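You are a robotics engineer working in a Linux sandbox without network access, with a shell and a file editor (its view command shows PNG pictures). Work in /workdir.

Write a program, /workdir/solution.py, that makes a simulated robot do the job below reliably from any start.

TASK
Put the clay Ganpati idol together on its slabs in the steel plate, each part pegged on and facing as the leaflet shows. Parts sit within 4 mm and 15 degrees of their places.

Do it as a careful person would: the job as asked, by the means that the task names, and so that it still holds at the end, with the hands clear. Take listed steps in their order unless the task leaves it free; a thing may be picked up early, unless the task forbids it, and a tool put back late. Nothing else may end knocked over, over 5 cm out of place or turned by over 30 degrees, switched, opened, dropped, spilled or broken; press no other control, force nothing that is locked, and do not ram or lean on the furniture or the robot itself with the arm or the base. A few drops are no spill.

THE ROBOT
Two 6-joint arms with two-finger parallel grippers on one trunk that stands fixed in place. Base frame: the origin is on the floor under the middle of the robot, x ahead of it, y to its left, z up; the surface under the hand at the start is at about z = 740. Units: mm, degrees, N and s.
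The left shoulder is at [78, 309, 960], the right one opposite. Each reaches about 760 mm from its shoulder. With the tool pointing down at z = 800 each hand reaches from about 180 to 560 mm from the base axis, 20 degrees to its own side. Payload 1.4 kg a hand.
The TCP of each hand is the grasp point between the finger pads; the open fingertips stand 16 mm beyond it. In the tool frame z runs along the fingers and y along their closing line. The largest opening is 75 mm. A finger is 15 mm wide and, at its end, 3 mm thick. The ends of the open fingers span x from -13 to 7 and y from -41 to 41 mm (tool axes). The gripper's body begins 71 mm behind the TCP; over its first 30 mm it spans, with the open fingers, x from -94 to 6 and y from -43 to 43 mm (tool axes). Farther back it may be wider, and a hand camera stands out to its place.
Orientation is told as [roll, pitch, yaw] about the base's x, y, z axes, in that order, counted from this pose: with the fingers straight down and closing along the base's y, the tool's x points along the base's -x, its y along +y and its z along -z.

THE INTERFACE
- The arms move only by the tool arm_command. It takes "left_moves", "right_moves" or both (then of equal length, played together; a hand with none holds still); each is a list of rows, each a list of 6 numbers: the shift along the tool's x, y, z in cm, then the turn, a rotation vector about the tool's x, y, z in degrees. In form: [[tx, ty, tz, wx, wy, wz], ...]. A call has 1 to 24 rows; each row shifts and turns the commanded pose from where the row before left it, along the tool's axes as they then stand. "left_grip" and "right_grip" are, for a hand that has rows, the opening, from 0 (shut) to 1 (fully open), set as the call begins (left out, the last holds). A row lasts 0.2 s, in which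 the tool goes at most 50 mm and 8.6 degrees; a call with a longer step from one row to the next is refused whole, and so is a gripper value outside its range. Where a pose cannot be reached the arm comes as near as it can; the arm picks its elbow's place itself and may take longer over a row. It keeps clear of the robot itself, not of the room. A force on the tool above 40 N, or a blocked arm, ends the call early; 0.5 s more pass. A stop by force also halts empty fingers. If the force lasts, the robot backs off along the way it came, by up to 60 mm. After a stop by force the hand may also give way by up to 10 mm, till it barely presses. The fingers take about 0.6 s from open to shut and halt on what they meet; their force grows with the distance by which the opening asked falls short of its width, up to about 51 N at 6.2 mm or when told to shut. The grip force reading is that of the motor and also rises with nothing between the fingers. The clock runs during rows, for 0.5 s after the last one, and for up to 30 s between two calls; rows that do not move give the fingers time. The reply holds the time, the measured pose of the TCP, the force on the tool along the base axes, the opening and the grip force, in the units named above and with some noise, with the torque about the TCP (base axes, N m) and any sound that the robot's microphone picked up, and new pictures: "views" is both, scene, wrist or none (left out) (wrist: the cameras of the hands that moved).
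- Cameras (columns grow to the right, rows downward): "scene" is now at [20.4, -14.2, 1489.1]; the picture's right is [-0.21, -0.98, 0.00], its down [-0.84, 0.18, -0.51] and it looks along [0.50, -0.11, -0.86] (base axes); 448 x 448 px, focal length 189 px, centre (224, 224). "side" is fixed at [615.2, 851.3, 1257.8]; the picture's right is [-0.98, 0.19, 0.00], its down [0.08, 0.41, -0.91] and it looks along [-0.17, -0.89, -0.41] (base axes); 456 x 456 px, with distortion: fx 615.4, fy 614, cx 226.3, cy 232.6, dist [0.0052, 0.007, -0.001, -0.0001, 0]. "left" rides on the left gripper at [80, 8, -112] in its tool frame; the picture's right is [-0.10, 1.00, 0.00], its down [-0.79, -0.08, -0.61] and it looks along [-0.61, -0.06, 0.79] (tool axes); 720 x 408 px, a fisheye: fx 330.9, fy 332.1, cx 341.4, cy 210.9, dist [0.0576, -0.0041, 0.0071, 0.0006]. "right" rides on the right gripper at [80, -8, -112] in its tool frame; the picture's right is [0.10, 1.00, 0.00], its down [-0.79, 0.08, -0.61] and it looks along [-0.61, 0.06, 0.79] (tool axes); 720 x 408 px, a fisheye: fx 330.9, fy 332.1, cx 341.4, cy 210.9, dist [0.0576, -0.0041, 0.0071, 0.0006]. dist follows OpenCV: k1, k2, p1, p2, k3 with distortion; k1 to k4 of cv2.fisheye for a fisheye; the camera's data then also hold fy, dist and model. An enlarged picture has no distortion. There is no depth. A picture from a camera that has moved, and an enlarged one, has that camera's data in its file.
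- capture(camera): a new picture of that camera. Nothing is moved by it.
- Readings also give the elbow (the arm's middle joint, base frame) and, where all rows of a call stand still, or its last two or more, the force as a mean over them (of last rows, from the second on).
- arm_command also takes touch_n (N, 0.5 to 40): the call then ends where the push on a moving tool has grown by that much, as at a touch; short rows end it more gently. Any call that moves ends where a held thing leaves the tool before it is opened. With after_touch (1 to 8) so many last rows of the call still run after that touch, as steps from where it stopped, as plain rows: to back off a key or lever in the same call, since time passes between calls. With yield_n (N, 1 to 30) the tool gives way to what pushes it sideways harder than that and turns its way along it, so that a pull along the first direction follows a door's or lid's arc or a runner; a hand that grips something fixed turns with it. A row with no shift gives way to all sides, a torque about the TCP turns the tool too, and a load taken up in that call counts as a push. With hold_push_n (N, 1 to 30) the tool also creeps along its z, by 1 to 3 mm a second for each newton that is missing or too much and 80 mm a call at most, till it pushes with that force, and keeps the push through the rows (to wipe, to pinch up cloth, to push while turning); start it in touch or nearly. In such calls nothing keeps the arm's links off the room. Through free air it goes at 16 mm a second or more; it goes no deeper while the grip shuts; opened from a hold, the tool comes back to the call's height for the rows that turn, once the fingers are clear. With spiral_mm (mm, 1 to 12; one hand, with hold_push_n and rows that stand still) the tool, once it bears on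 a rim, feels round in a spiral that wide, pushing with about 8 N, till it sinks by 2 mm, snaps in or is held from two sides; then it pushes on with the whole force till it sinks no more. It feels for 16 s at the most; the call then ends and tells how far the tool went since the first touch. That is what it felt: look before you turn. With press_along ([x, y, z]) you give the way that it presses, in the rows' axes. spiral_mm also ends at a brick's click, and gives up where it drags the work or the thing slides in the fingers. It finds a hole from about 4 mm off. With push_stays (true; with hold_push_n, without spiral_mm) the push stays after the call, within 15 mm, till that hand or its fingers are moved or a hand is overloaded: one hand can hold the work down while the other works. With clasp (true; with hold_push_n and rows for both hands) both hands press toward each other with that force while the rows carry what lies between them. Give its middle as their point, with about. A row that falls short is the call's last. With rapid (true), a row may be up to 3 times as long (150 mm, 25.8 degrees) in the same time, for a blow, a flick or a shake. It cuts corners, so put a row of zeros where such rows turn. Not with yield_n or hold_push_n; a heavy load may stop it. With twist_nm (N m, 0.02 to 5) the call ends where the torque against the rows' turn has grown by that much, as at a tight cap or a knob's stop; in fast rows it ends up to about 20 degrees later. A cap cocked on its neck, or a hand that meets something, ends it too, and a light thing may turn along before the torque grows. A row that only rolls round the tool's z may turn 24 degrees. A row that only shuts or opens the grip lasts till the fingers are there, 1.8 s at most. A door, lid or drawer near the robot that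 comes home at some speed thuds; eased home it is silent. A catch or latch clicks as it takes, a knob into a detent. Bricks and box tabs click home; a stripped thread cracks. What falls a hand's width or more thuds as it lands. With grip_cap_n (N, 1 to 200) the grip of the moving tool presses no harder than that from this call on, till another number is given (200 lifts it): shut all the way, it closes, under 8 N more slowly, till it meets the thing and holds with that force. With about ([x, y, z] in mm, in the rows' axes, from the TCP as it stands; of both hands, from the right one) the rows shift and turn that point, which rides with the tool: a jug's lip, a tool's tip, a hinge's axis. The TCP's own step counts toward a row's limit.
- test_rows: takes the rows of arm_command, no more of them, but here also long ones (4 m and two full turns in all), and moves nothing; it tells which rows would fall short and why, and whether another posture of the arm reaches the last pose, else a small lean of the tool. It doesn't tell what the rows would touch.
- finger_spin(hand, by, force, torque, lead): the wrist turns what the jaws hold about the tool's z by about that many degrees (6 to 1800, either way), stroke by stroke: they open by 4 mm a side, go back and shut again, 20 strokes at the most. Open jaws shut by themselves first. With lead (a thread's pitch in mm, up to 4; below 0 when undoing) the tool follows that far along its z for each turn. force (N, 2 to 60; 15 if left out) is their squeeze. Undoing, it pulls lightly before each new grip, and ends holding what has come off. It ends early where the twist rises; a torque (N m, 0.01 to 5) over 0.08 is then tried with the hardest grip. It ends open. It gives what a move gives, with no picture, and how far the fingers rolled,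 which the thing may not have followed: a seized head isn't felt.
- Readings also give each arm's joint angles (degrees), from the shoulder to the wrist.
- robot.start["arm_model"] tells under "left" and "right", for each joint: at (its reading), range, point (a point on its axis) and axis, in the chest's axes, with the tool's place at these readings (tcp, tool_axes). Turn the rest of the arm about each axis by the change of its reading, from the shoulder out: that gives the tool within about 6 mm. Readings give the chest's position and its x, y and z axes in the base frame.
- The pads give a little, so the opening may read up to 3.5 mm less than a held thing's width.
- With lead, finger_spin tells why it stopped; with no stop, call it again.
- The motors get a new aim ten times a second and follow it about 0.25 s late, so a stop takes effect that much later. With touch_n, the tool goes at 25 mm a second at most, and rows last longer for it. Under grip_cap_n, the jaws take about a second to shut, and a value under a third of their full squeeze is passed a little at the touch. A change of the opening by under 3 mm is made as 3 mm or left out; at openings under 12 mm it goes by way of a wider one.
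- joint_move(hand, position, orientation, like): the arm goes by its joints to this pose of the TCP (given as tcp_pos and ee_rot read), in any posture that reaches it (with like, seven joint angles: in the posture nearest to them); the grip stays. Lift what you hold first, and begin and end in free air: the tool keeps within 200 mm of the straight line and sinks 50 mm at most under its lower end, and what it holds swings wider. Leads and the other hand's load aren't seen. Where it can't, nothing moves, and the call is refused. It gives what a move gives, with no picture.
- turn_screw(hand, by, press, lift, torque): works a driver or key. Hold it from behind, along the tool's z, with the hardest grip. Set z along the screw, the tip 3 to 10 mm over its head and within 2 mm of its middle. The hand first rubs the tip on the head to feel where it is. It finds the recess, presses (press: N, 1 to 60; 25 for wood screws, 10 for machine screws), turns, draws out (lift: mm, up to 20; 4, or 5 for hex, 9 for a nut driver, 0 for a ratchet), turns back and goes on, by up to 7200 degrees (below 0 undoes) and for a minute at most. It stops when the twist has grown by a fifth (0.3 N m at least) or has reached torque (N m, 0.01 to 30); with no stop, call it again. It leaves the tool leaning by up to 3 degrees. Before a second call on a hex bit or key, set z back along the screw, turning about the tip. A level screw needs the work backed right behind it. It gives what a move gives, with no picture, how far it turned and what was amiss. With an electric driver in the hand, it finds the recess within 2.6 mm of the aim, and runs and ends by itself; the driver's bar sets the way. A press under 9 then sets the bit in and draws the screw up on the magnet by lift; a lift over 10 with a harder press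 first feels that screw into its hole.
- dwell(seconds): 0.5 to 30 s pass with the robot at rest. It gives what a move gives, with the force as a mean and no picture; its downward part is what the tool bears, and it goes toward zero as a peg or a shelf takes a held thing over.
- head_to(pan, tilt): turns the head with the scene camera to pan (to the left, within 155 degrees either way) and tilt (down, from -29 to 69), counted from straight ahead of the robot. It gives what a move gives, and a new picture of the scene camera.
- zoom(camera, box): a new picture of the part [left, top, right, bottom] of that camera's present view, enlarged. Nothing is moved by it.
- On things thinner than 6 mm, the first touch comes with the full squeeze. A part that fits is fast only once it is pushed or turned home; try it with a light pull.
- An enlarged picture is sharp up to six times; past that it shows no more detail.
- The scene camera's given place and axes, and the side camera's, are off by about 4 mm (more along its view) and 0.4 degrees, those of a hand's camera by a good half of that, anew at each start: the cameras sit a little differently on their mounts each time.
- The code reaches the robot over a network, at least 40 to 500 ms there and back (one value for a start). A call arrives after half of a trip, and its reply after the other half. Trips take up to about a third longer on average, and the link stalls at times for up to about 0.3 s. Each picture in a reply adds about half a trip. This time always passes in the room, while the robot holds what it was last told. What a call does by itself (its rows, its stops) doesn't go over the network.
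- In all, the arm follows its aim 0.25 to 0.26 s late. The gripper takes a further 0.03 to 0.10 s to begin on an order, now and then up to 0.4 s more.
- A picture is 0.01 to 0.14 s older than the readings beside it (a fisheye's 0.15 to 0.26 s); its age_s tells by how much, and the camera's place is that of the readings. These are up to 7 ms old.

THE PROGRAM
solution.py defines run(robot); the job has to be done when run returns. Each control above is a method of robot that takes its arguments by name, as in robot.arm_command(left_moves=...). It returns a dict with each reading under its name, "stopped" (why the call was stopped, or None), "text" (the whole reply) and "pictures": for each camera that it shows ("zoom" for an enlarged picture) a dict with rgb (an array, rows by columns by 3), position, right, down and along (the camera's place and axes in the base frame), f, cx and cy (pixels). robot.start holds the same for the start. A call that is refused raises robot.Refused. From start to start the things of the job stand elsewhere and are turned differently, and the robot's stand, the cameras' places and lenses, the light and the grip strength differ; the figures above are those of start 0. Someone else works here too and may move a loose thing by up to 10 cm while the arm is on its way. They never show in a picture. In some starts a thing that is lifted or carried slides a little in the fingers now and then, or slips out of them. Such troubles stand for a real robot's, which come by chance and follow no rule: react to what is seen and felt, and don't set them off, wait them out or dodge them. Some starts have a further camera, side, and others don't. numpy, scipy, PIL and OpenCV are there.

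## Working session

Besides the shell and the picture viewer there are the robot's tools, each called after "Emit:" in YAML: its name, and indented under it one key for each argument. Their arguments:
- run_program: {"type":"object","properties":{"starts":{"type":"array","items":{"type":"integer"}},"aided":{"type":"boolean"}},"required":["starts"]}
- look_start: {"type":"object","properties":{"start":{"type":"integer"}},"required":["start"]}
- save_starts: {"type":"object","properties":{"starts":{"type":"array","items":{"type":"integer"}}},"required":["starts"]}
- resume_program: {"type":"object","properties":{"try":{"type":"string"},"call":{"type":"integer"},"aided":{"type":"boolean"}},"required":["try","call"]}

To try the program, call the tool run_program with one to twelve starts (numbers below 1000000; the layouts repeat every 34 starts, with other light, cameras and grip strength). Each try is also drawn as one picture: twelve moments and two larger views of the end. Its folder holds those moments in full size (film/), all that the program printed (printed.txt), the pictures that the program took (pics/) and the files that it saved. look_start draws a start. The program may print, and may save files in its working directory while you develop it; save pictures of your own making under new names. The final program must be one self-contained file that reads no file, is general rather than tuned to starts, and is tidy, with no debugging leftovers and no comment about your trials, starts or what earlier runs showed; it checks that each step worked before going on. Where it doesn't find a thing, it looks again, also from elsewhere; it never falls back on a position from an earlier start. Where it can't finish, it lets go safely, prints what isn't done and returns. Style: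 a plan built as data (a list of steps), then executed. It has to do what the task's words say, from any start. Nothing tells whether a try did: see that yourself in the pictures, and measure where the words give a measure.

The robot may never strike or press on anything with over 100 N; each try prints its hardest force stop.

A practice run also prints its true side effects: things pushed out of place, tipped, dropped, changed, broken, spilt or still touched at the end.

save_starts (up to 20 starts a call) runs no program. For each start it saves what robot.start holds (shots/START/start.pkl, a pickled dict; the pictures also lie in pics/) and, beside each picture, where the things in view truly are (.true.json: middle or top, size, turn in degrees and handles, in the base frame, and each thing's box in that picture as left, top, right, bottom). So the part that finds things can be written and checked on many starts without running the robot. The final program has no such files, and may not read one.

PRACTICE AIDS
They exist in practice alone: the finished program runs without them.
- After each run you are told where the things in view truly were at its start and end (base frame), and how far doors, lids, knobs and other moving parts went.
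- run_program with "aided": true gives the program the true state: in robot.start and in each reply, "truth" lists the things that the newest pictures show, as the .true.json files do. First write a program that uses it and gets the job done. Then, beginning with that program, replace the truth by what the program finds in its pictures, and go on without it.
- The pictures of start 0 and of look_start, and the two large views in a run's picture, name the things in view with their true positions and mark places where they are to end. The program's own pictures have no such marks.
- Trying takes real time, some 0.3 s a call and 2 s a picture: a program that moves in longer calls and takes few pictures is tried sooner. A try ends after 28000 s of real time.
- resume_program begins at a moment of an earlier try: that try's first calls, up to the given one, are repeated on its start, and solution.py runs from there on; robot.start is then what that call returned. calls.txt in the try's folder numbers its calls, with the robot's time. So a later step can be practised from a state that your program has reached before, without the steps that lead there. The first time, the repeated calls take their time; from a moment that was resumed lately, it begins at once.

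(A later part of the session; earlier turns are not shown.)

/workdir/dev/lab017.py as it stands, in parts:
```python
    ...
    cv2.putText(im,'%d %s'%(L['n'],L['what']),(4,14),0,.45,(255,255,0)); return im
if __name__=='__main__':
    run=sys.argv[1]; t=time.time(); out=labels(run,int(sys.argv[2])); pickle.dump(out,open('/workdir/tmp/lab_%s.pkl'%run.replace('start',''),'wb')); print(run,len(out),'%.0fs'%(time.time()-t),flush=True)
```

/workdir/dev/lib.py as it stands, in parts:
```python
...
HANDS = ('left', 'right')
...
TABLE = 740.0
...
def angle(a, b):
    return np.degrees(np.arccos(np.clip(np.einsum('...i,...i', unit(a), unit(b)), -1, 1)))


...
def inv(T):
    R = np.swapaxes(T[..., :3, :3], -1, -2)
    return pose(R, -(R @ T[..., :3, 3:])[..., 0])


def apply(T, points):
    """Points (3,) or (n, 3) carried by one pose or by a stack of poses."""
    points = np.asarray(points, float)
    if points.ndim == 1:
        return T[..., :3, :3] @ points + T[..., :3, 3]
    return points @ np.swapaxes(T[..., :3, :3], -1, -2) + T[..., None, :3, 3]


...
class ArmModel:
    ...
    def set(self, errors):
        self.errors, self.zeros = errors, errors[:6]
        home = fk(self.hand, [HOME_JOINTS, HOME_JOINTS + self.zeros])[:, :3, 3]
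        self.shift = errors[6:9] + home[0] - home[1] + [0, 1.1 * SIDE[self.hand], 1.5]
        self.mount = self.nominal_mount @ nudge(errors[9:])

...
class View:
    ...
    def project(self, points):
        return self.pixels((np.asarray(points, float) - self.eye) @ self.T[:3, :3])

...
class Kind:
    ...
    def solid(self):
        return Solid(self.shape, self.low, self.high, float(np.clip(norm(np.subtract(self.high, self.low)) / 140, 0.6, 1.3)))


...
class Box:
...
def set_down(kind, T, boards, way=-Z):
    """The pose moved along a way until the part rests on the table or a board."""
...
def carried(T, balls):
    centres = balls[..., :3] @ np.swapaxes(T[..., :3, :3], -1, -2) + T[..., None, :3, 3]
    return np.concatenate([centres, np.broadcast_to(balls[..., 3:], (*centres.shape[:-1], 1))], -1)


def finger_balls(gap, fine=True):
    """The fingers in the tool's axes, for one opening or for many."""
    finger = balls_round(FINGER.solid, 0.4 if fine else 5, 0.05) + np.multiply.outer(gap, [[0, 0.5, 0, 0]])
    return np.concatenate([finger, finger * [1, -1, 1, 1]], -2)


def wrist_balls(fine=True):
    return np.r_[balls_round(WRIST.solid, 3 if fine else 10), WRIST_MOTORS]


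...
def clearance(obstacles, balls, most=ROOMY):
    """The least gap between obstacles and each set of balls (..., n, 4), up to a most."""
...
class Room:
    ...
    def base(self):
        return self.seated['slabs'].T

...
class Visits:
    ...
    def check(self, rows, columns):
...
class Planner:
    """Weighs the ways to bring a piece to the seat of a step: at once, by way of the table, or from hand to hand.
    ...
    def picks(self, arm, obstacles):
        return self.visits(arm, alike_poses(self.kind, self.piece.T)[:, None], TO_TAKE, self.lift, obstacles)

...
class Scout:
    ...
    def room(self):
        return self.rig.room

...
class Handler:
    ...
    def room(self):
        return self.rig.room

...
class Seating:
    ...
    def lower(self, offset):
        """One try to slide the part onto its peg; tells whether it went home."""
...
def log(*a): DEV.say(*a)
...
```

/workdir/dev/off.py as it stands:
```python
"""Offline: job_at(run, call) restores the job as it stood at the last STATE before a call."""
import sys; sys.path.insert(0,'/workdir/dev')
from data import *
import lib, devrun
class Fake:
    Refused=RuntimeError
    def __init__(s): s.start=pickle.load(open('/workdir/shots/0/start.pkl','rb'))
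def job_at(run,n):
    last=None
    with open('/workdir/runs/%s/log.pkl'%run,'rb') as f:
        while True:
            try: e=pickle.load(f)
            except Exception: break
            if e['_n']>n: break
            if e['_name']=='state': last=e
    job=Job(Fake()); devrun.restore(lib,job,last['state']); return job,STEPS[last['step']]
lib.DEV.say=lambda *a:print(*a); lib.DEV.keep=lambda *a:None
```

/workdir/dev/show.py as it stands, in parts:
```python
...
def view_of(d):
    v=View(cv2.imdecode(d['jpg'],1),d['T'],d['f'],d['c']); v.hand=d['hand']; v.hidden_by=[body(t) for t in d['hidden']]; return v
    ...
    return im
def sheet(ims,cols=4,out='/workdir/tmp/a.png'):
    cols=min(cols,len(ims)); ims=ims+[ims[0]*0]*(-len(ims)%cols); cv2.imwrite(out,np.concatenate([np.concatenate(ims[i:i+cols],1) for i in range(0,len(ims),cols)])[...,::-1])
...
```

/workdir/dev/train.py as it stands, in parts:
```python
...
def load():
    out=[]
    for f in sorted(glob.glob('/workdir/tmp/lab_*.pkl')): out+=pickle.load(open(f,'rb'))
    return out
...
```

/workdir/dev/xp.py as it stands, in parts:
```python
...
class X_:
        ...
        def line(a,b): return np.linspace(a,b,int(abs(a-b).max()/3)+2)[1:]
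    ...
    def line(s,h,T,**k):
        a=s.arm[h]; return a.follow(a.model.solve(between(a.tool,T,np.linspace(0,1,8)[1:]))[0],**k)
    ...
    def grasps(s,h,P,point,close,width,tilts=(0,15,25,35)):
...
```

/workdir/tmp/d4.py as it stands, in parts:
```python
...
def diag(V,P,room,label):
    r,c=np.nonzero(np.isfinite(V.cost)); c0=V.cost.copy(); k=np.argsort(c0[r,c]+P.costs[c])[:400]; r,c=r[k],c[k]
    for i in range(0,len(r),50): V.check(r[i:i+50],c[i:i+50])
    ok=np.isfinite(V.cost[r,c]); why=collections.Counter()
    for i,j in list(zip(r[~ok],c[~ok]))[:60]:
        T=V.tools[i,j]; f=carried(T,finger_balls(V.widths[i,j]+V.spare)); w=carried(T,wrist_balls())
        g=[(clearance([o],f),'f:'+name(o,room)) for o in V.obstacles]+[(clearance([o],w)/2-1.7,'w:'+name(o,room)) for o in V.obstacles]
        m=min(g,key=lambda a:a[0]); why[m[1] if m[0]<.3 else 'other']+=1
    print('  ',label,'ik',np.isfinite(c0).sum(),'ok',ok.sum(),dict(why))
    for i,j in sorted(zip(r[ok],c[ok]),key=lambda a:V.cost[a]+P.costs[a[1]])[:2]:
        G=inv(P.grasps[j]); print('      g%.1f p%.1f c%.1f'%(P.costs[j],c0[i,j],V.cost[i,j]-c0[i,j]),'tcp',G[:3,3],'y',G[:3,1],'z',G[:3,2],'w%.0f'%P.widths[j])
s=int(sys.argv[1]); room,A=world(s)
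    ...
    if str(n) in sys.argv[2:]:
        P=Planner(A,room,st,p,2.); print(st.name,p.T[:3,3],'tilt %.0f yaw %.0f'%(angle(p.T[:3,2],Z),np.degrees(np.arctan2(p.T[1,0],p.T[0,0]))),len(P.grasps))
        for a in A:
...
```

View /workdir/runs/018_start7/film.png

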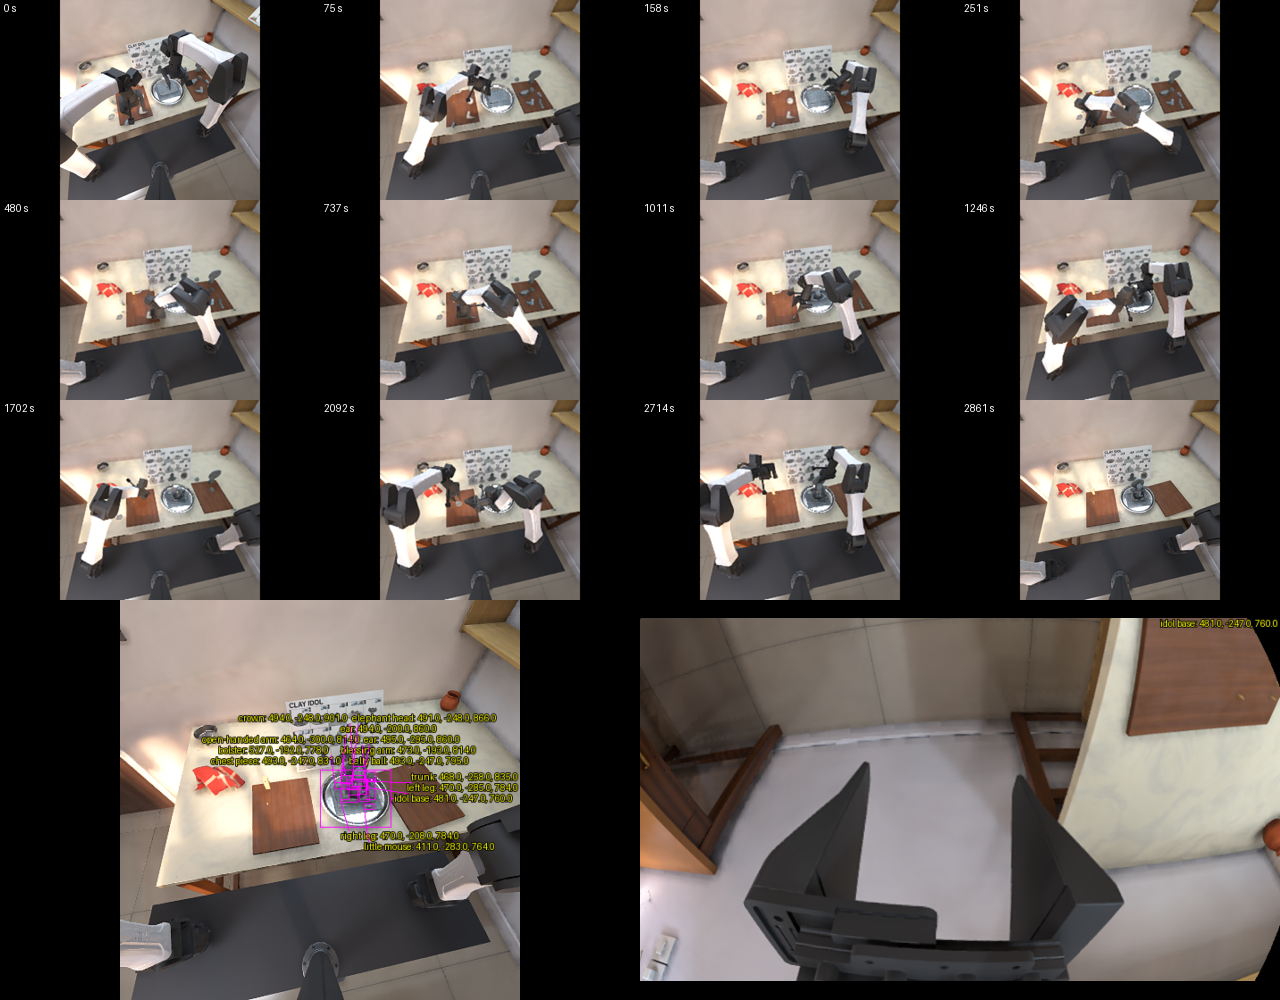

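```bash
cd /workdir; cat src/20_kinematics.py; sed -n '/^def finger/,$p' src/42_shapes.py; cat > tmp/dg.py <<'EOF'
"""dg.py run call kindname: why a pick fails"""
import sys; sys.path.insert(0,'/workdir/dev')
from off import *
import collections
np.set_printoptions(precision=1,suppress=True,linewidth=200)
def name(o,room):
    if isinstance(o,Piece): return o.kind.shape.__name__+('*' if o in room.seated.values() else '')
    if isinstance(o,Box) and o.half[0]>500 and o.half[1]>1000: return 'table'
    if o in room.furniture: return 'furn%d'%room.furniture.index(o)
    if isinstance(o,Box): return 'board'
    return type(o).__name__
def diag(V,P,room,label):
    r,c=np.nonzero(np.isfinite(V.cost)); c0=V.cost.copy(); k=np.argsort(c0[r,c]+P.costs[c])[:400]; r,c=r[k],c[k]
    for i in range(0,len(r),50): V.check(r[i:i+50],c[i:i+50])
    ok=np.isfinite(V.cost[r,c]); why=collections.Counter()
    for i,j in list(zip(r[~ok],c[~ok]))[:60]:
        T=V.tools[i,j]; f=carried(T,finger_balls(V.widths[i,j]+V.spare)); w=carried(T,wrist_balls())
        g=[(clearance([o],f),'f:'+name(o,room)) for o in V.obstacles]+[(clearance([o],w)/2-2.2,'w:'+name(o,room)) for o in V.obstacles]
        m=min(g,key=lambda a:a[0]); why[m[1] if m[0]<.3 else 'other']+=1
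    print('  ',label,'ik',np.isfinite(c0).sum(),'ok',ok.sum(),dict(why))
    for i,j in sorted(zip(r[ok],c[ok]),key=lambda a:V.cost[a]+P.costs[a[1]])[:2]:
        G=inv(P.grasps[j]); print('      g%.1f p%.1f c%.1f'%(P.costs[j],c0[i,j],V.cost[i,j]-c0[i,j]),'tcp',G[:3,3],'y',G[:3,1],'z',G[:3,2],'w%.0f'%P.widths[j])
if __name__=='__main__':
  for a in sys.argv[1:]:
    run,n=a.split(':'); job,st=job_at(run,int(n)); room=job.room; A=job.rig.arms
    for p in [p for p in room.loose if p.kind is st.kind]:
        P=Planner(A,room,st,p,2.); print(run,st.name,p.centre,'sure',p.sure,'tilt %.0f'%angle(p.T[:3,2],Z),len(P.grasps),'low %.1f'%apply(p.T,p.solid.points)[:,2].min())
        for arm in A: diag(P.picks(arm,P.obstacles),P,room,'pick '+arm.hand)
EOF
python tmp/dg.py 018_start1:1121 018_start1:1219 018_start2:1227 018_start8:1165 018_start8:1390 018_start10:1213 018_start10:1522
```

```text
# ======================================================================== kinematics

SHOULDER = {'left': np.array([60.0, 300.0, 960.0]), 'right': np.array([60.0, -300.0, 960.0])}
JOINTS = ((2, (0, 0, 0)), (1, (20, 0, 0)), (1, (0, 0, 264)), (1, (245, 0, 60)), (2, (74, 0, 0)), (0, (0, 0, 0)))
LIMITS = np.array([[-148, 148], [-88, 118], [2, 175], [-88, 88], [-88, 88], [-118, 118.0]])
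FLANGE = pose([[0, 0, 1], [0, 1, 0], [-1, 0, 0]], (166.3, 0, -44))
DOWN = np.diag([-1.0, 1.0, -1.0])
LINK_MASSES = ((1, (0, 0, 132), 1.5), (2, (130, 0, 50), 1.0), (3, (50, 0, 20), 0.45), (4, (10, 0, 0), 0.4),
               (5, (70, 0, 0), 0.7))
HOME_JOINTS = np.array([0, 11, 109, 60, 0, 0.0])


def link_frames(hand, q):
    """Frames of the six links and of the tool for joint angles (..., 6)."""
    q = np.radians(np.asarray(q, float) - [0, 0, 90, 0, 0, 0])
    T, frames = pose(p=SHOULDER[hand]), []
    for k, (axis, offset) in enumerate(JOINTS):
        J = pose(p=np.broadcast_to(offset, q.shape[:-1] + (3,)))
        i, j = (axis + 1) % 3, (axis + 2) % 3
        J[..., i, i] = J[..., j, j] = np.cos(q[..., k])
        J[..., j, i] = np.sin(q[..., k])
        J[..., i, j] = -J[..., j, i]
        T = T @ J
        frames.append(T)
    return frames + [T @ FLANGE]


def fk(hand, q):
    return link_frames(hand, q)[-1]


def ik(hand, T):
    """Joint angles for tool poses (..., 4, 4), and how many degrees they keep from the nearest limit."""
    R, p = T[..., :3, :3], T[..., :3, 3]
    w = p - 166.3 * R[..., 2] - 44 * R[..., 0] - SHOULDER[hand]
    q1 = np.arctan2(w[..., 1], w[..., 0])
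    M = R @ FLANGE[:3, :3].T
    c, s = np.cos(q1)[..., None], np.sin(q1)[..., None]
    n0, n1, n2 = c * M[..., 0, :] + s * M[..., 1, :], c * M[..., 1, :] - s * M[..., 0, :], M[..., 2, :]
    q5 = np.arcsin(np.clip(n1[..., 0], -1, 1))
    q6 = np.arctan2(-n1[..., 2], n1[..., 1])
    pitch = np.arctan2(-n2[..., 0], n0[..., 0])
    r = np.hypot(w[..., 0], w[..., 1]) - 20 - 74 * np.cos(pitch)
    h = w[..., 2] + 74 * np.sin(pitch)
    upper, fore = 264.0, np.hypot(245, 60)
    cos_bend = (r * r + h * h - upper ** 2 - fore ** 2) / (2 * upper * fore)
    bend = np.arccos(np.clip(cos_bend, -1, 1))
    q2 = np.arctan2(r, h) - np.arctan2(fore * np.sin(bend), upper + fore * np.cos(bend))
    q3 = bend + np.arctan2(60, 245)
    q4 = (pitch - q2 - q3 + 1.5 * np.pi) % (2 * np.pi) - np.pi
    q = np.degrees(np.stack([q1, q2, q3, q4, q5, q6], -1))
    margin = np.minimum(q - LIMITS[:, 0], LIMITS[:, 1] - q).min(-1)
    stretch = np.where(cos_bend < 1, np.degrees(bend) - 12, -12 - 100 * (cos_bend - 1))
    return q, np.minimum(margin, stretch)


def sag(hand, q):
    """How far the links hang off their motors' angles under their own weight, in degrees."""
    frames = link_frames(hand, q)
    torque = np.zeros(np.shape(q))
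    for link, centre, mass in LINK_MASSES:
        for j in range(link + 1):
            lever = apply(frames[link], centre) - frames[j][..., :3, 3]
            axis = frames[j][..., :3, JOINTS[j][0]]
            torque[..., j] += 0.00981 * mass * (lever[..., 0] * axis[..., 1] - lever[..., 1] * axis[..., 0])
    return (torque * [0, 0.059, 0.025, 0.40, 0.50, 0] + np.tanh(torque / 0.05) * [0, 0, 0, 0.10, 0.11, 0]
            + (q - HOME_JOINTS) * [0, 0.0037, 0.0052, 0.0039, 0.0022, 0] + [0, -0.56, 0.08, 0.23, 0, 0])


def backlash(lag):
    """How far the links trail their motors, from how far the motors trail their command."""
    return np.clip(lag, -0.4, 0.4) * [-0.38, -0.07, 0, 0, 0, 0] + np.tanh(lag / 0.05) * [0, 0, 0, 0, 0.03, -0.07]


def read_pose(reply, hand):
    R = Rotation.from_euler('xyz', reply[hand + '_ee_rot'], degrees=True).as_matrix() @ DOWN
    return pose(R, reply[hand + '_tcp_pos'])


class ArmModel:
    """Where an arm truly is. Its errors: six joint zeros, a shift of the shoulder, the seat of the camera."""
    SPREAD = np.array([0.5, 0.35, 0.4, 2.4, 2.0, 2.5, 1.3, 1.3, 1.3, 0.12, 0.12, 0.12, 1.3, 1.3, 3.4])

    def __init__(self, hand, nominal_mount):
        self.hand, self.nominal_mount = hand, nominal_mount
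        self.set(np.zeros(15))

    def set(self, errors):
        self.errors, self.zeros = errors, errors[:6]
        home = fk(self.hand, [HOME_JOINTS, HOME_JOINTS + self.zeros])[:, :3, 3]
        self.shift = errors[6:9] + home[0] - home[1] + [0, 1.1 * SIDE[self.hand], 1.5]
        self.mount = self.nominal_mount @ nudge(errors[9:])

    def links(self, q):
        return [shifted(T, self.shift) for T in link_frames(self.hand, q)]

    def tool(self, q):
        """The tool's pose at true joint angles."""
        return shifted(fk(self.hand, q), self.shift)

    def motors(self, q):
        """What the motors read at true joint angles."""
        return q - self.zeros - sag(self.hand, q - self.zeros)

    def solve(self, T):
        """True joint angles for true tool poses, and the margin that the motors then keep from their limits."""
        q, margin = ik(self.hand, shifted(T, -self.shift))
        motors = q - self.zeros
        limit = np.minimum(motors - LIMITS[:, 0], LIMITS[:, 1] - motors).min(-1)
        return q, np.minimum(np.minimum(limit, motors[..., 2] - 26), margin + 2)

def finger(p):
    """A finger whose pad lies at y = 0."""
    x, y, z = np.moveaxis(p, -1, 0)
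    side = outline(x, z, [(7.0, 16.0), (-4.0, 16.0), (-47.0, -29.0), (-66.0, -44.0), (-85, -50), (-94, -53), (-94, -62),
                          (7.0, -62)])
    back = outline(y, z, [(0, 16), (3.0, 16), (6.5, -8), (22.0, -52), (22.0, -62), (0, -62)])
    return rounded(0.3, side, back)


def wrist(p):
    """The gripper's body with its camera."""
    motor = rounded(3, np.hypot(p[..., 0] + 44, p[..., 1]) - 29, abs(p[..., 2] + 135) - 52)
    return union(block(p, (-44, 0, -74), (50, 44, 12), 2), motor, block(p, (-80, 0, -97), (12, 20, 12), 2),
                 limb(p, (-20, 0, -123, 5), (88, 0, -123, 5)), block(p, (88, 0, -122), (17, 22, 17), 5))
018_start1 trunk [743.9 141.7 751.1] sure True tilt 102 9381 low 734.3
   pick left ik 0 ok 0 {}
   pick right ik 0 ok 0 {}
018_start1 right ear [472.8 361.2 740.8] sure True tilt 94 9856 low 735.1
   pick left ik 0 ok 0 {}
   pick right ik 0 ok 0 {}
018_start1 right ear [ 588.3 -459.4  774.2] sure False tilt 6 10058 low 752.7
   pick left ik 0 ok 0 {}
   pick right ik 202 ok 156 {'w:halo': 17, 'f:halo': 10, 'w:board': 7, 'w:Balls': 9, 'f:board': 1, 'f:furn2': 2}
      g1.1 p0.8 c0.0 tcp [0.6 0.  3.2] y [-1.  0.  0.] z [ 0.   0.7 -0.7] w43
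      g1.0 p0.8 c0.2 tcp [-18.   -2.3  -4. ] y [-0.5  0.9  0. ] z [ 0.7  0.4 -0.6] w15
018_start2 head [688.  220.5 767. ] sure True tilt 10 12820 low 738.5
   pick left ik 39 ok 0 {'w:furn1': 7, 'f:furn1': 32}
   pick right ik 0 ok 0 {}
018_start8 trunk [754.5 283.5 752.8] sure True tilt 102 9092 low 735.9
   pick left ik 9 ok 0 {'w:board': 2, 'w:furn1': 7}
   pick right ik 0 ok 0 {}
018_start8 right ear [541.1 258.4 767.3] sure False tilt 106 10037 low 751.6
   pick left ik 531 ok 317 {'w:board': 43, 'f:board': 10, 'f:table': 2, 'w:table': 3, 'other': 2}
      g0.9 p1.0 c0.0 tcp [-18.    2.4  -9.2] y [0.5 0.9 0. ] z [ 0.5 -0.3  0.8] w14
      g0.6 p1.3 c0.0 tcp [-14.7   0.6  -4.7] y [0.5 0.9 0. ] z [ 0.4 -0.2  0.9] w14
   pick right ik 187 ok 103 {'w:board': 57, 'other': 3}
      g1.1 p5.3 c0.1 tcp [-16.1  -0.3 -15.5] y [-0.1  1.   0. ] z [0.2 0.  1. ] w15
      g1.4 p4.7 c0.4 tcp [-14.9  -0.6 -21.9] y [-0.4  0.9  0. ] z [0.1 0.  1. ] w15
018_start8 right ear [383.4  47.1 745.8] sure False tilt 94 10028 low 740.0
   pick left ik 50 ok 32 {'f:Balls': 6, 'f:table': 6, 'w:board': 2, 'f:board': 2, 'other': 2}
      g4.4 p0.2 c1.3 tcp [-0.8 13.7 -1.8] y [ 0.9  0.  -0.5] z [ 0.1 -1.   0.1] w44
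      g4.6 p0.3 c1.2 tcp [-0.1 13.   0.1] y [-0.1  0.   1. ] z [ 0.2 -1.   0. ] w43
   pick right ik 13 ok 10 {'w:Balls': 1, 'other': 2}
      g4.6 p0.3 c1.5 tcp [-0.9 12.8  0.1] y [ 0.1 -0.  -1. ] z [ 0.4 -0.9  0. ] w43
      g4.5 p0.4 c1.6 tcp [-2.2 13.2 -4.2] y [ 0.9  0.  -0.5] z [ 0.2 -0.9  0.3] w44
018_start10 trunk [596.  188.1 751.4] sure True tilt 102 7543 low 734.5
   pick left ik 0 ok 0 {}
   pick right ik 0 ok 0 {}
018_start10 left ear [428.9 222.  741.5] sure True tilt 96 10035 low 735.7
   pick left ik 0 ok 0 {}
   pick right ik 0 ok 0 {}
```

```bash
cd /workdir; sed -n '/^def find_furniture/,$p' src/48_survey.py; cat > tmp/pv.py <<'EOF'
"""pv.py run:call ... : overview with furniture boxes and loose parts at that state"""
import sys; sys.path.insert(0,'/workdir/dev')
from off import *
from show import view_of, sheet
ims=[]
for a in sys.argv[1:]:
    run,n=a.split(':'); job,st=job_at(run,int(n)); room=job.room
    with open('/workdir/runs/%s/log.pkl'%run,'rb') as f:
        while True:
            e=pickle.load(f)
            if e['_name']=='plan': break
    v=view_of(e['view']); im=v.rgb.copy()
    for i,b in enumerate([*room.furniture,*room.boards]):
        c=apply(b.T,np.array([[x,y,z] for x in(-1,1) for y in(-1,1) for z in(-1,1)])*b.half); c[:,2]=np.maximum(c[:,2],TABLE); uv=v.project(c).astype(int)
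        for p in range(8):
            for q in (p^1,p^2,p^4): cv2.line(im,tuple(uv[p]),tuple(uv[q]),(0,255,0),1)
        cv2.putText(im,str(i),tuple(uv[7]),0,.8,(0,0,255),2); print(run,i,b.T[:3,3].round(),b.half.round())
    ims.append(im)
print(ims[0].shape); cv2.imwrite('/workdir/tmp/a.png',np.concatenate(ims,0)[...,::-1])
EOF
python tmp/pv.py 018_start2:1227 018_start8:1165
```

```text
def find_furniture(plan, base):
    """The boards, and boxes round what else is in the way: pegs and post on the boards, cloth, pots, the leaflet."""
    def footprint(mask, level):
        return cv2.minAreaRect(np.float32(plan.on_level(pixels_of(mask), level)[:, :2]))

    r, g, b = np.moveaxis(np.log(cv2.GaussianBlur(plan.rgb, (0, 0), 1) + np.float32(8)), 2, 0)
    clay = grown(plan.clay > 0.5, 3)
    plate = cv2.circle(np.zeros(clay.shape, np.uint8), np.int32(plan.project(base[:3, 3] + 12 * Z)), 190, 1, -1) > 0
    ground = np.median((r - g)[plan.rgb.any(2) & (r > 4.6)])
    ruddy = grown(grown((r - g > ground + 0.2) & ~plate, -2), 2)
    boards, others, on_board = [], [], np.zeros(clay.shape, np.uint8)
    for blob in blobs(grown(grown(ruddy, 5), -5), 1500):
        centre, size, yaw = footprint(blob, BOARD - 4)
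        if min(size) > 120 and blob.sum() > 0.7 * 1.44 * size[0] * size[1] and np.median((g - b)[blob]) > 0.12:
            boards.append(Box.standing(centre, size, yaw, BOARD))
            cv2.fillConvexPoly(on_board, cv2.convexHull(np.int32(pixels_of(blob))), 1)
        elif min(size) > 35 and centre[0] > base[0, 3] - 200:
            others.append(Box.standing(*footprint(blob, TABLE + 10), TABLE + 55))
    tan = grown(on_board, -3) & ~clay & (g - b > 0.25) & (g > np.median(g[on_board > 0]) + 0.2) & ~ruddy
    for blob in blobs(tan, 15):
        points = plan.on_level(pixels_of(blob), BOARD)[:, :2]
        away = unit(points.mean(0) - plan.eye[:2])
        foot = points[points @ away < (points @ away).min() + 6].mean(0)
        tall = blob.sum() > 250
        others.append(Box.standing(foot + 10 * away * tall, (26, 26) if tall else (6, 6), np.degrees(np.arctan2(*base[1::-1, 0])),
                                   BOARD + (84 if tall else 12)))
    ink = cv2.morphologyEx(g, cv2.MORPH_BLACKHAT, np.ones((7, 7), np.uint8)) > 0.1
    ink &= ~(plate | grown(clay | ruddy | (on_board > 0) | ~plan.rgb.any(2), 7))
    return boards, [*others, find_leaflet(plan.on_level(pixels_of(ink), TABLE), base)]


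def find_leaflet(ink, base):
    """A box behind the leaflet, which leans back: its foot is a long line of ink with bare table before it."""
    found = []
    for yaw in np.arange(-24, 24, 0.5):
        T = base @ pose(rot(Z, yaw))
        cells = np.histogram2d(*apply(inv(T), ink).T[:2], (np.arange(-320, 324, 4), np.arange(110, 330, 2)))[0] > 0
        line = (cells[:, :-1] | cells[:, 1:]).sum(0)
        for k in range(12, 75):
            found.append((line[k] - 2 * line[k - 12:k - 5].mean(), T @ pose(p=(0, 111 + 2 * k, 0)), cells[:, k - 1:k + 20]))
    _, T, cells = max(found, key=lambda entry: entry[0])
    inked = np.convolve(np.minimum(cells.sum(1), 3) - 0.5, np.ones(104), 'valid')
    return Box(T @ pose(rot(X, -34), (4 * inked.argmax() - 112, -8, 0)) @ pose(p=(0, 100, 130)), np.array([228, 100, 200]))


018_start2 0 [738. 464. 695.] [146.  81. 100.]
018_start2 1 [645. 225. 736.] [ 13.  13. 100.]
018_start2 2 [555. 230. 664.] [  3.   3. 100.]
018_start2 3 [869. -56. 792.] [228 100 200]
018_start2 4 [508. 167. 652.] [163. 127. 100.]
018_start2 5 [ 505. -447.  652.] [162. 126. 100.]
018_start8 0 [737. 500. 695.] [127.  72. 100.]
018_start8 1 [644. 273. 736.] [ 13.  13. 100.]
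018_start8 2 [ 555. -458.  664.] [  3.   3. 100.]
018_start8 3 [879. -17. 792.] [228 100 200]
018_start8 4 [506. 216. 652.] [164. 126. 100.]
018_start8 5 [ 508. -397.  652.] [163. 127. 100.]
(936, 1704, 3)
```

```bash
cd /workdir; cat > tmp/lows.py <<'EOF'
import sys; sys.path.insert(0,'/workdir/dev')
from off import *
for run in sys.argv[1:]:
    out=[]; boards=None; last=None
    with open('/workdir/runs/%s/log.pkl'%run,'rb') as f:
        while True:
            try: e=pickle.load(f)
            except Exception: break
            if e['_name']=='state': boards=[Box(*b) for b in e['state']['boards']]
            if e['_name']=='confirm' and e['share']>.62:
                k,T=e['shots'][0]['things']['p']; K=getattr(lib,k); d=T[2,3]-set_down(K,T,boards)[2,3]; h=e['shots'][0]['view']['hand']
                out.append((h,k,T[0,3],T[1,3],d))
    print(run,'board',[round(b.T[2,3]+b.half[2],1) for b in boards])
    for h in HANDS:
        seen=set(); s=''
        for o in out:
            if o[0]==h and (key:=(o[1],round(o[2]/30),round(o[3]/30))) not in seen: seen.add(key); s+=' %s(%.0f,%.0f)%+.1f'%(o[1][:3].lower(),o[2]/10,o[3]/10,o[4])
        print('  ',h[0],s)
EOF
python tmp/lows.py 018_start{1,2,7,8,10,14}; grep -h calibrated runs/018_start*/say.txt | cut -c1-200
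```

```text
018_start1 board [np.float64(752.0), np.float64(752.0)]
   l  bol(49,28)-2.9 ear(47,36)-3.7 bel(53,9)-2.8 hea(63,5)-4.6 rig(34,6)-2.1 mou(38,35)-2.3 ble(41,20)-2.8 tru(77,14)-5.6 tru(76,14)-4.9
   r  ope(40,-48)-1.2 bol(49,-53)-1.9 che(49,-41)-2.4 lef(40,-39)-1.4 che(50,-41)-2.5
018_start2 board [np.float64(752.0), np.float64(752.0)]
   l  bol(39,36)-0.4 ble(41,28)-0.3 bel(53,9)+0.2 rig(39,13)-1.4 ear(54,32)+0.2 mou(47,27)+0.7 tru(56,23)-0.3 hea(69,22)-7.5
   r  bol(49,-53)+1.4 ope(40,-48)+0.8 ear(56,-51)+0.5 bol(36,-2)-1.1 lef(43,-37)-0.3 che(52,-43)+0.2 mod(37,-52)+2.5 cro(62,-36)+0.1 hal(64,-50)-0.1 hal(46,-37)+0.5 hal(40,-40)+1.0
018_start7 board [np.float64(752.0), np.float64(752.0)]
   l  bol(30,14)+0.2 rig(36,1)-0.9 ble(51,22)-4.6 ear(39,24)-2.8 mou(42,21)-7.8 tru(59,10)-4.8
   r  bol(44,-61)-0.3 ear(49,-57)-0.6 rig(36,1)+0.4 bol(33,-9)+0.3 bel(48,-1)+0.6 lef(40,-47)-0.6 che(47,-49)-0.7 mou(33,-2)+1.0 ope(35,-58)-0.1 hea(60,-4)-1.4 tru(45,0)+0.1 hal(58,-60)-1.6 cro(65,-50)-0.8 mod(28,-67)-7.1 mod(33,-4)+0.2 hal(38,-2)+0.3
018_start8 board [np.float64(752.0), np.float64(752.0)]
   l  bol(35,30)-0.4 ble(38,36)-8.0 bel(53,14)-0.9 rig(37,14)-0.1 mou(46,40)-0.8 ble(46,14)-0.5 hea(65,16)-3.5 tru(78,29)-4.0 ear(38,4)-1.2
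   r  mod(44,-51)-1.1 bol(49,-47)-1.9 ope(40,-43)-1.1 che(51,-38)-2.6 ear(55,-48)-2.7 lef(40,-36)-1.5
018_start10 board [np.float64(752.0), np.float64(752.0)]
   l  bol(35,20)-3.1 ble(25,21)+0.2 ear(43,22)-3.3 rig(26,2)-0.6 mou(43,12)-2.0 hea(54,1)-4.1 tru(61,21)-5.5
   r  ope(30,-58)-1.5 bol(38,-63)-2.1 bel(43,-1)+1.0 lef(32,-49)-0.9 che(43,-47)-2.1 ear(47,-55)-1.8 mod(23,-62)-4.5 hal(53,-60)-2.2
018_start14 board [np.float64(752.0), np.float64(752.0)]
   l  bol(37,14)-1.0 bel(42,4)-1.5 rig(28,6)-0.5 mou(26,18)+0.7 ble(47,21)-4.3 ble(29,11)-0.3 ble(28,5)+0.5 ble(28,4)+0.1
   r  bol(49,-51)+0.8 che(46,-43)-0.3 lef(33,-41)-0.2 mou(27,-4)+0.6 ble(37,-42)+0.9 mod(28,-60)+5.5 ope(30,-53)+2.6 ope(37,-43)+0.5 ope(30,-49)+1.1
154 t220 calibrated [0.3 0.7 0.9 0.6 0.7 0.3 0.4 0.9 1.4 0.8 0.4 0.3 0.3 0.2 0.4 0.5 0.3 0.5 0.3 0.5] [0.1 4.2 0. ]
146 t202 calibrated [0.7 0.8 0.4 0.9 0.6 1.7 0.8 1.  1.  0.2 0.5 1.  0.5 0.3 0.7 0.9 0.6 0.4 0.3 0.3] [ 2.4 -2.   0. ]
146 t211 calibrated [0.5 0.6 1.3 0.7 1.5 1.4 0.5 1.1 0.6 0.4 0.8 0.3 1.  0.9 0.7 0.6 0.4 0.3 0.7 1.1] [ 1.8 -3.3  0. ]
156 t221 calibrated [1.2 0.6 0.9 0.4 0.3 0.4 0.2 1.1 1.2 1.5 0.5 0.4 0.5 0.3 0.6 0.5 0.5 1.1 0.9 0.7] [  3.6 -11.1   0. ]
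147 t200 calibrated [1.  0.3 0.5 0.6 0.2 1.  0.9 1.3 1.  0.6 0.7 0.4 0.8 1.7 0.4 0.9 0.4 0.2 0.7 0.7] [ 5.7 -4.2  0. ]
169 t272 calibrated [0.7 0.7 0.4 0.3 0.4 0.7 0.6 1.4 0.9 1.  1.1 0.6 1.2 1.1 0.2 1.2 0.7 0.3 0.6 0.6] [-13.4  -0.    0. ]
```

View /workdir/tmp/a.png

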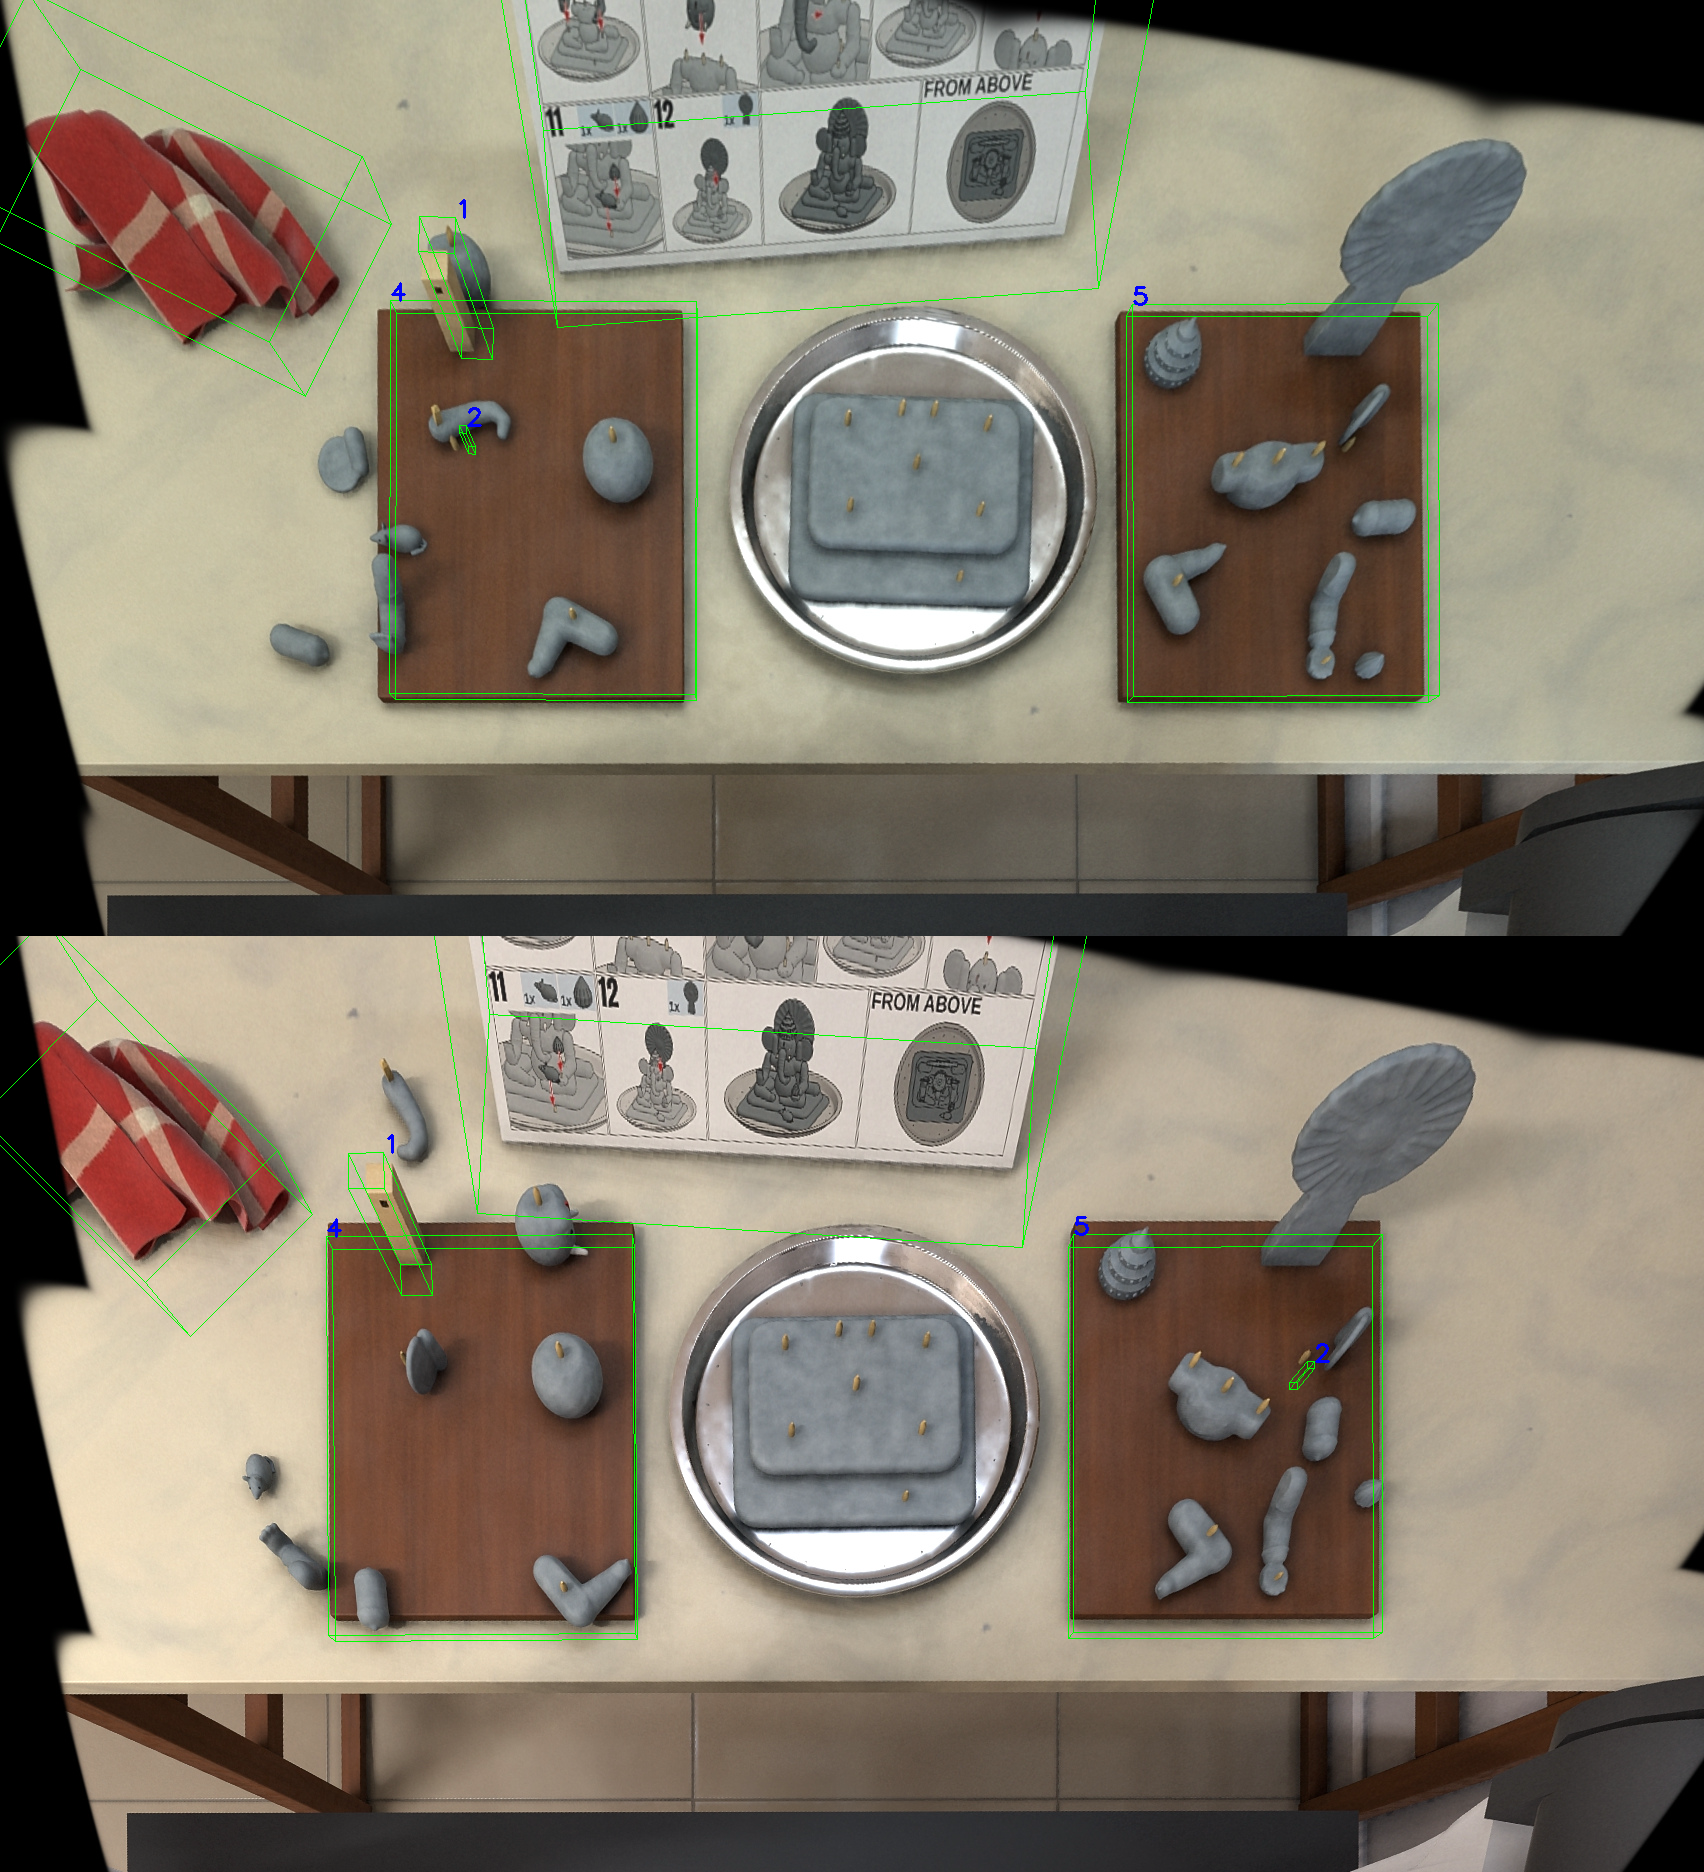

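```bash
cd /workdir; ls -l --time-style=full-iso runs/018_start*/say.txt | cut -c30-120; python - <<'EOF'
import json,numpy as np,glob
for s in range(20):
    t=json.load(open(glob.glob(f'shots/{s}/**/*scene.true.json',recursive=True)[0])); t=t if isinstance(t,list) else t.get('things',t)
    if s==0: print(t[12])
    o=''
    for e in t:
        n=e['name']; m=np.array(e.get('middle',e.get('top')))
        if 'base' in n: o+=' base(%.0f,%.0f)'%tuple(m[:2])
        d=min(np.hypot(m[0]-60,abs(m[1])-300),9999)
        if n in('trunk','elephant head') or d>600 or (n=='ear' and m[1]>0): o+=' %s(%.0f,%.0f,%.0f|%.0f)'%(n.split()[-1],*m,d)
    print(s,o)
EOF
```

```text
7 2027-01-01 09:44:55.865586477 +0000 runs/018_start1/say.txt
2 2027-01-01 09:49:34.757432226 +0000 runs/018_start10/say.txt
7 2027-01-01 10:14:19.599145182 +0000 runs/018_start14/say.txt
8 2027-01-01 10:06:04.175327832 +0000 runs/018_start2/say.txt
2 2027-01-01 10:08:22.669637894 +0000 runs/018_start7/say.txt
8 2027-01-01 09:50:30.376261651 +0000 runs/018_start8/say.txt
{'name': 'trunk', 'centre': [516.0, 125.0, 768.0], 'size': [38.0, 40.0, 61.0], 'yaw': -61.0, 'tilt': 101, 'foot_top_z': [741.0, 795.0], 'box': [166, 214, 174, 225]}Traceback (most recent call last):
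  File "<stdin>", line 8, in <module>
IndexError: too many indices for array: array is 0-dimensional, but 1 were indexed
```

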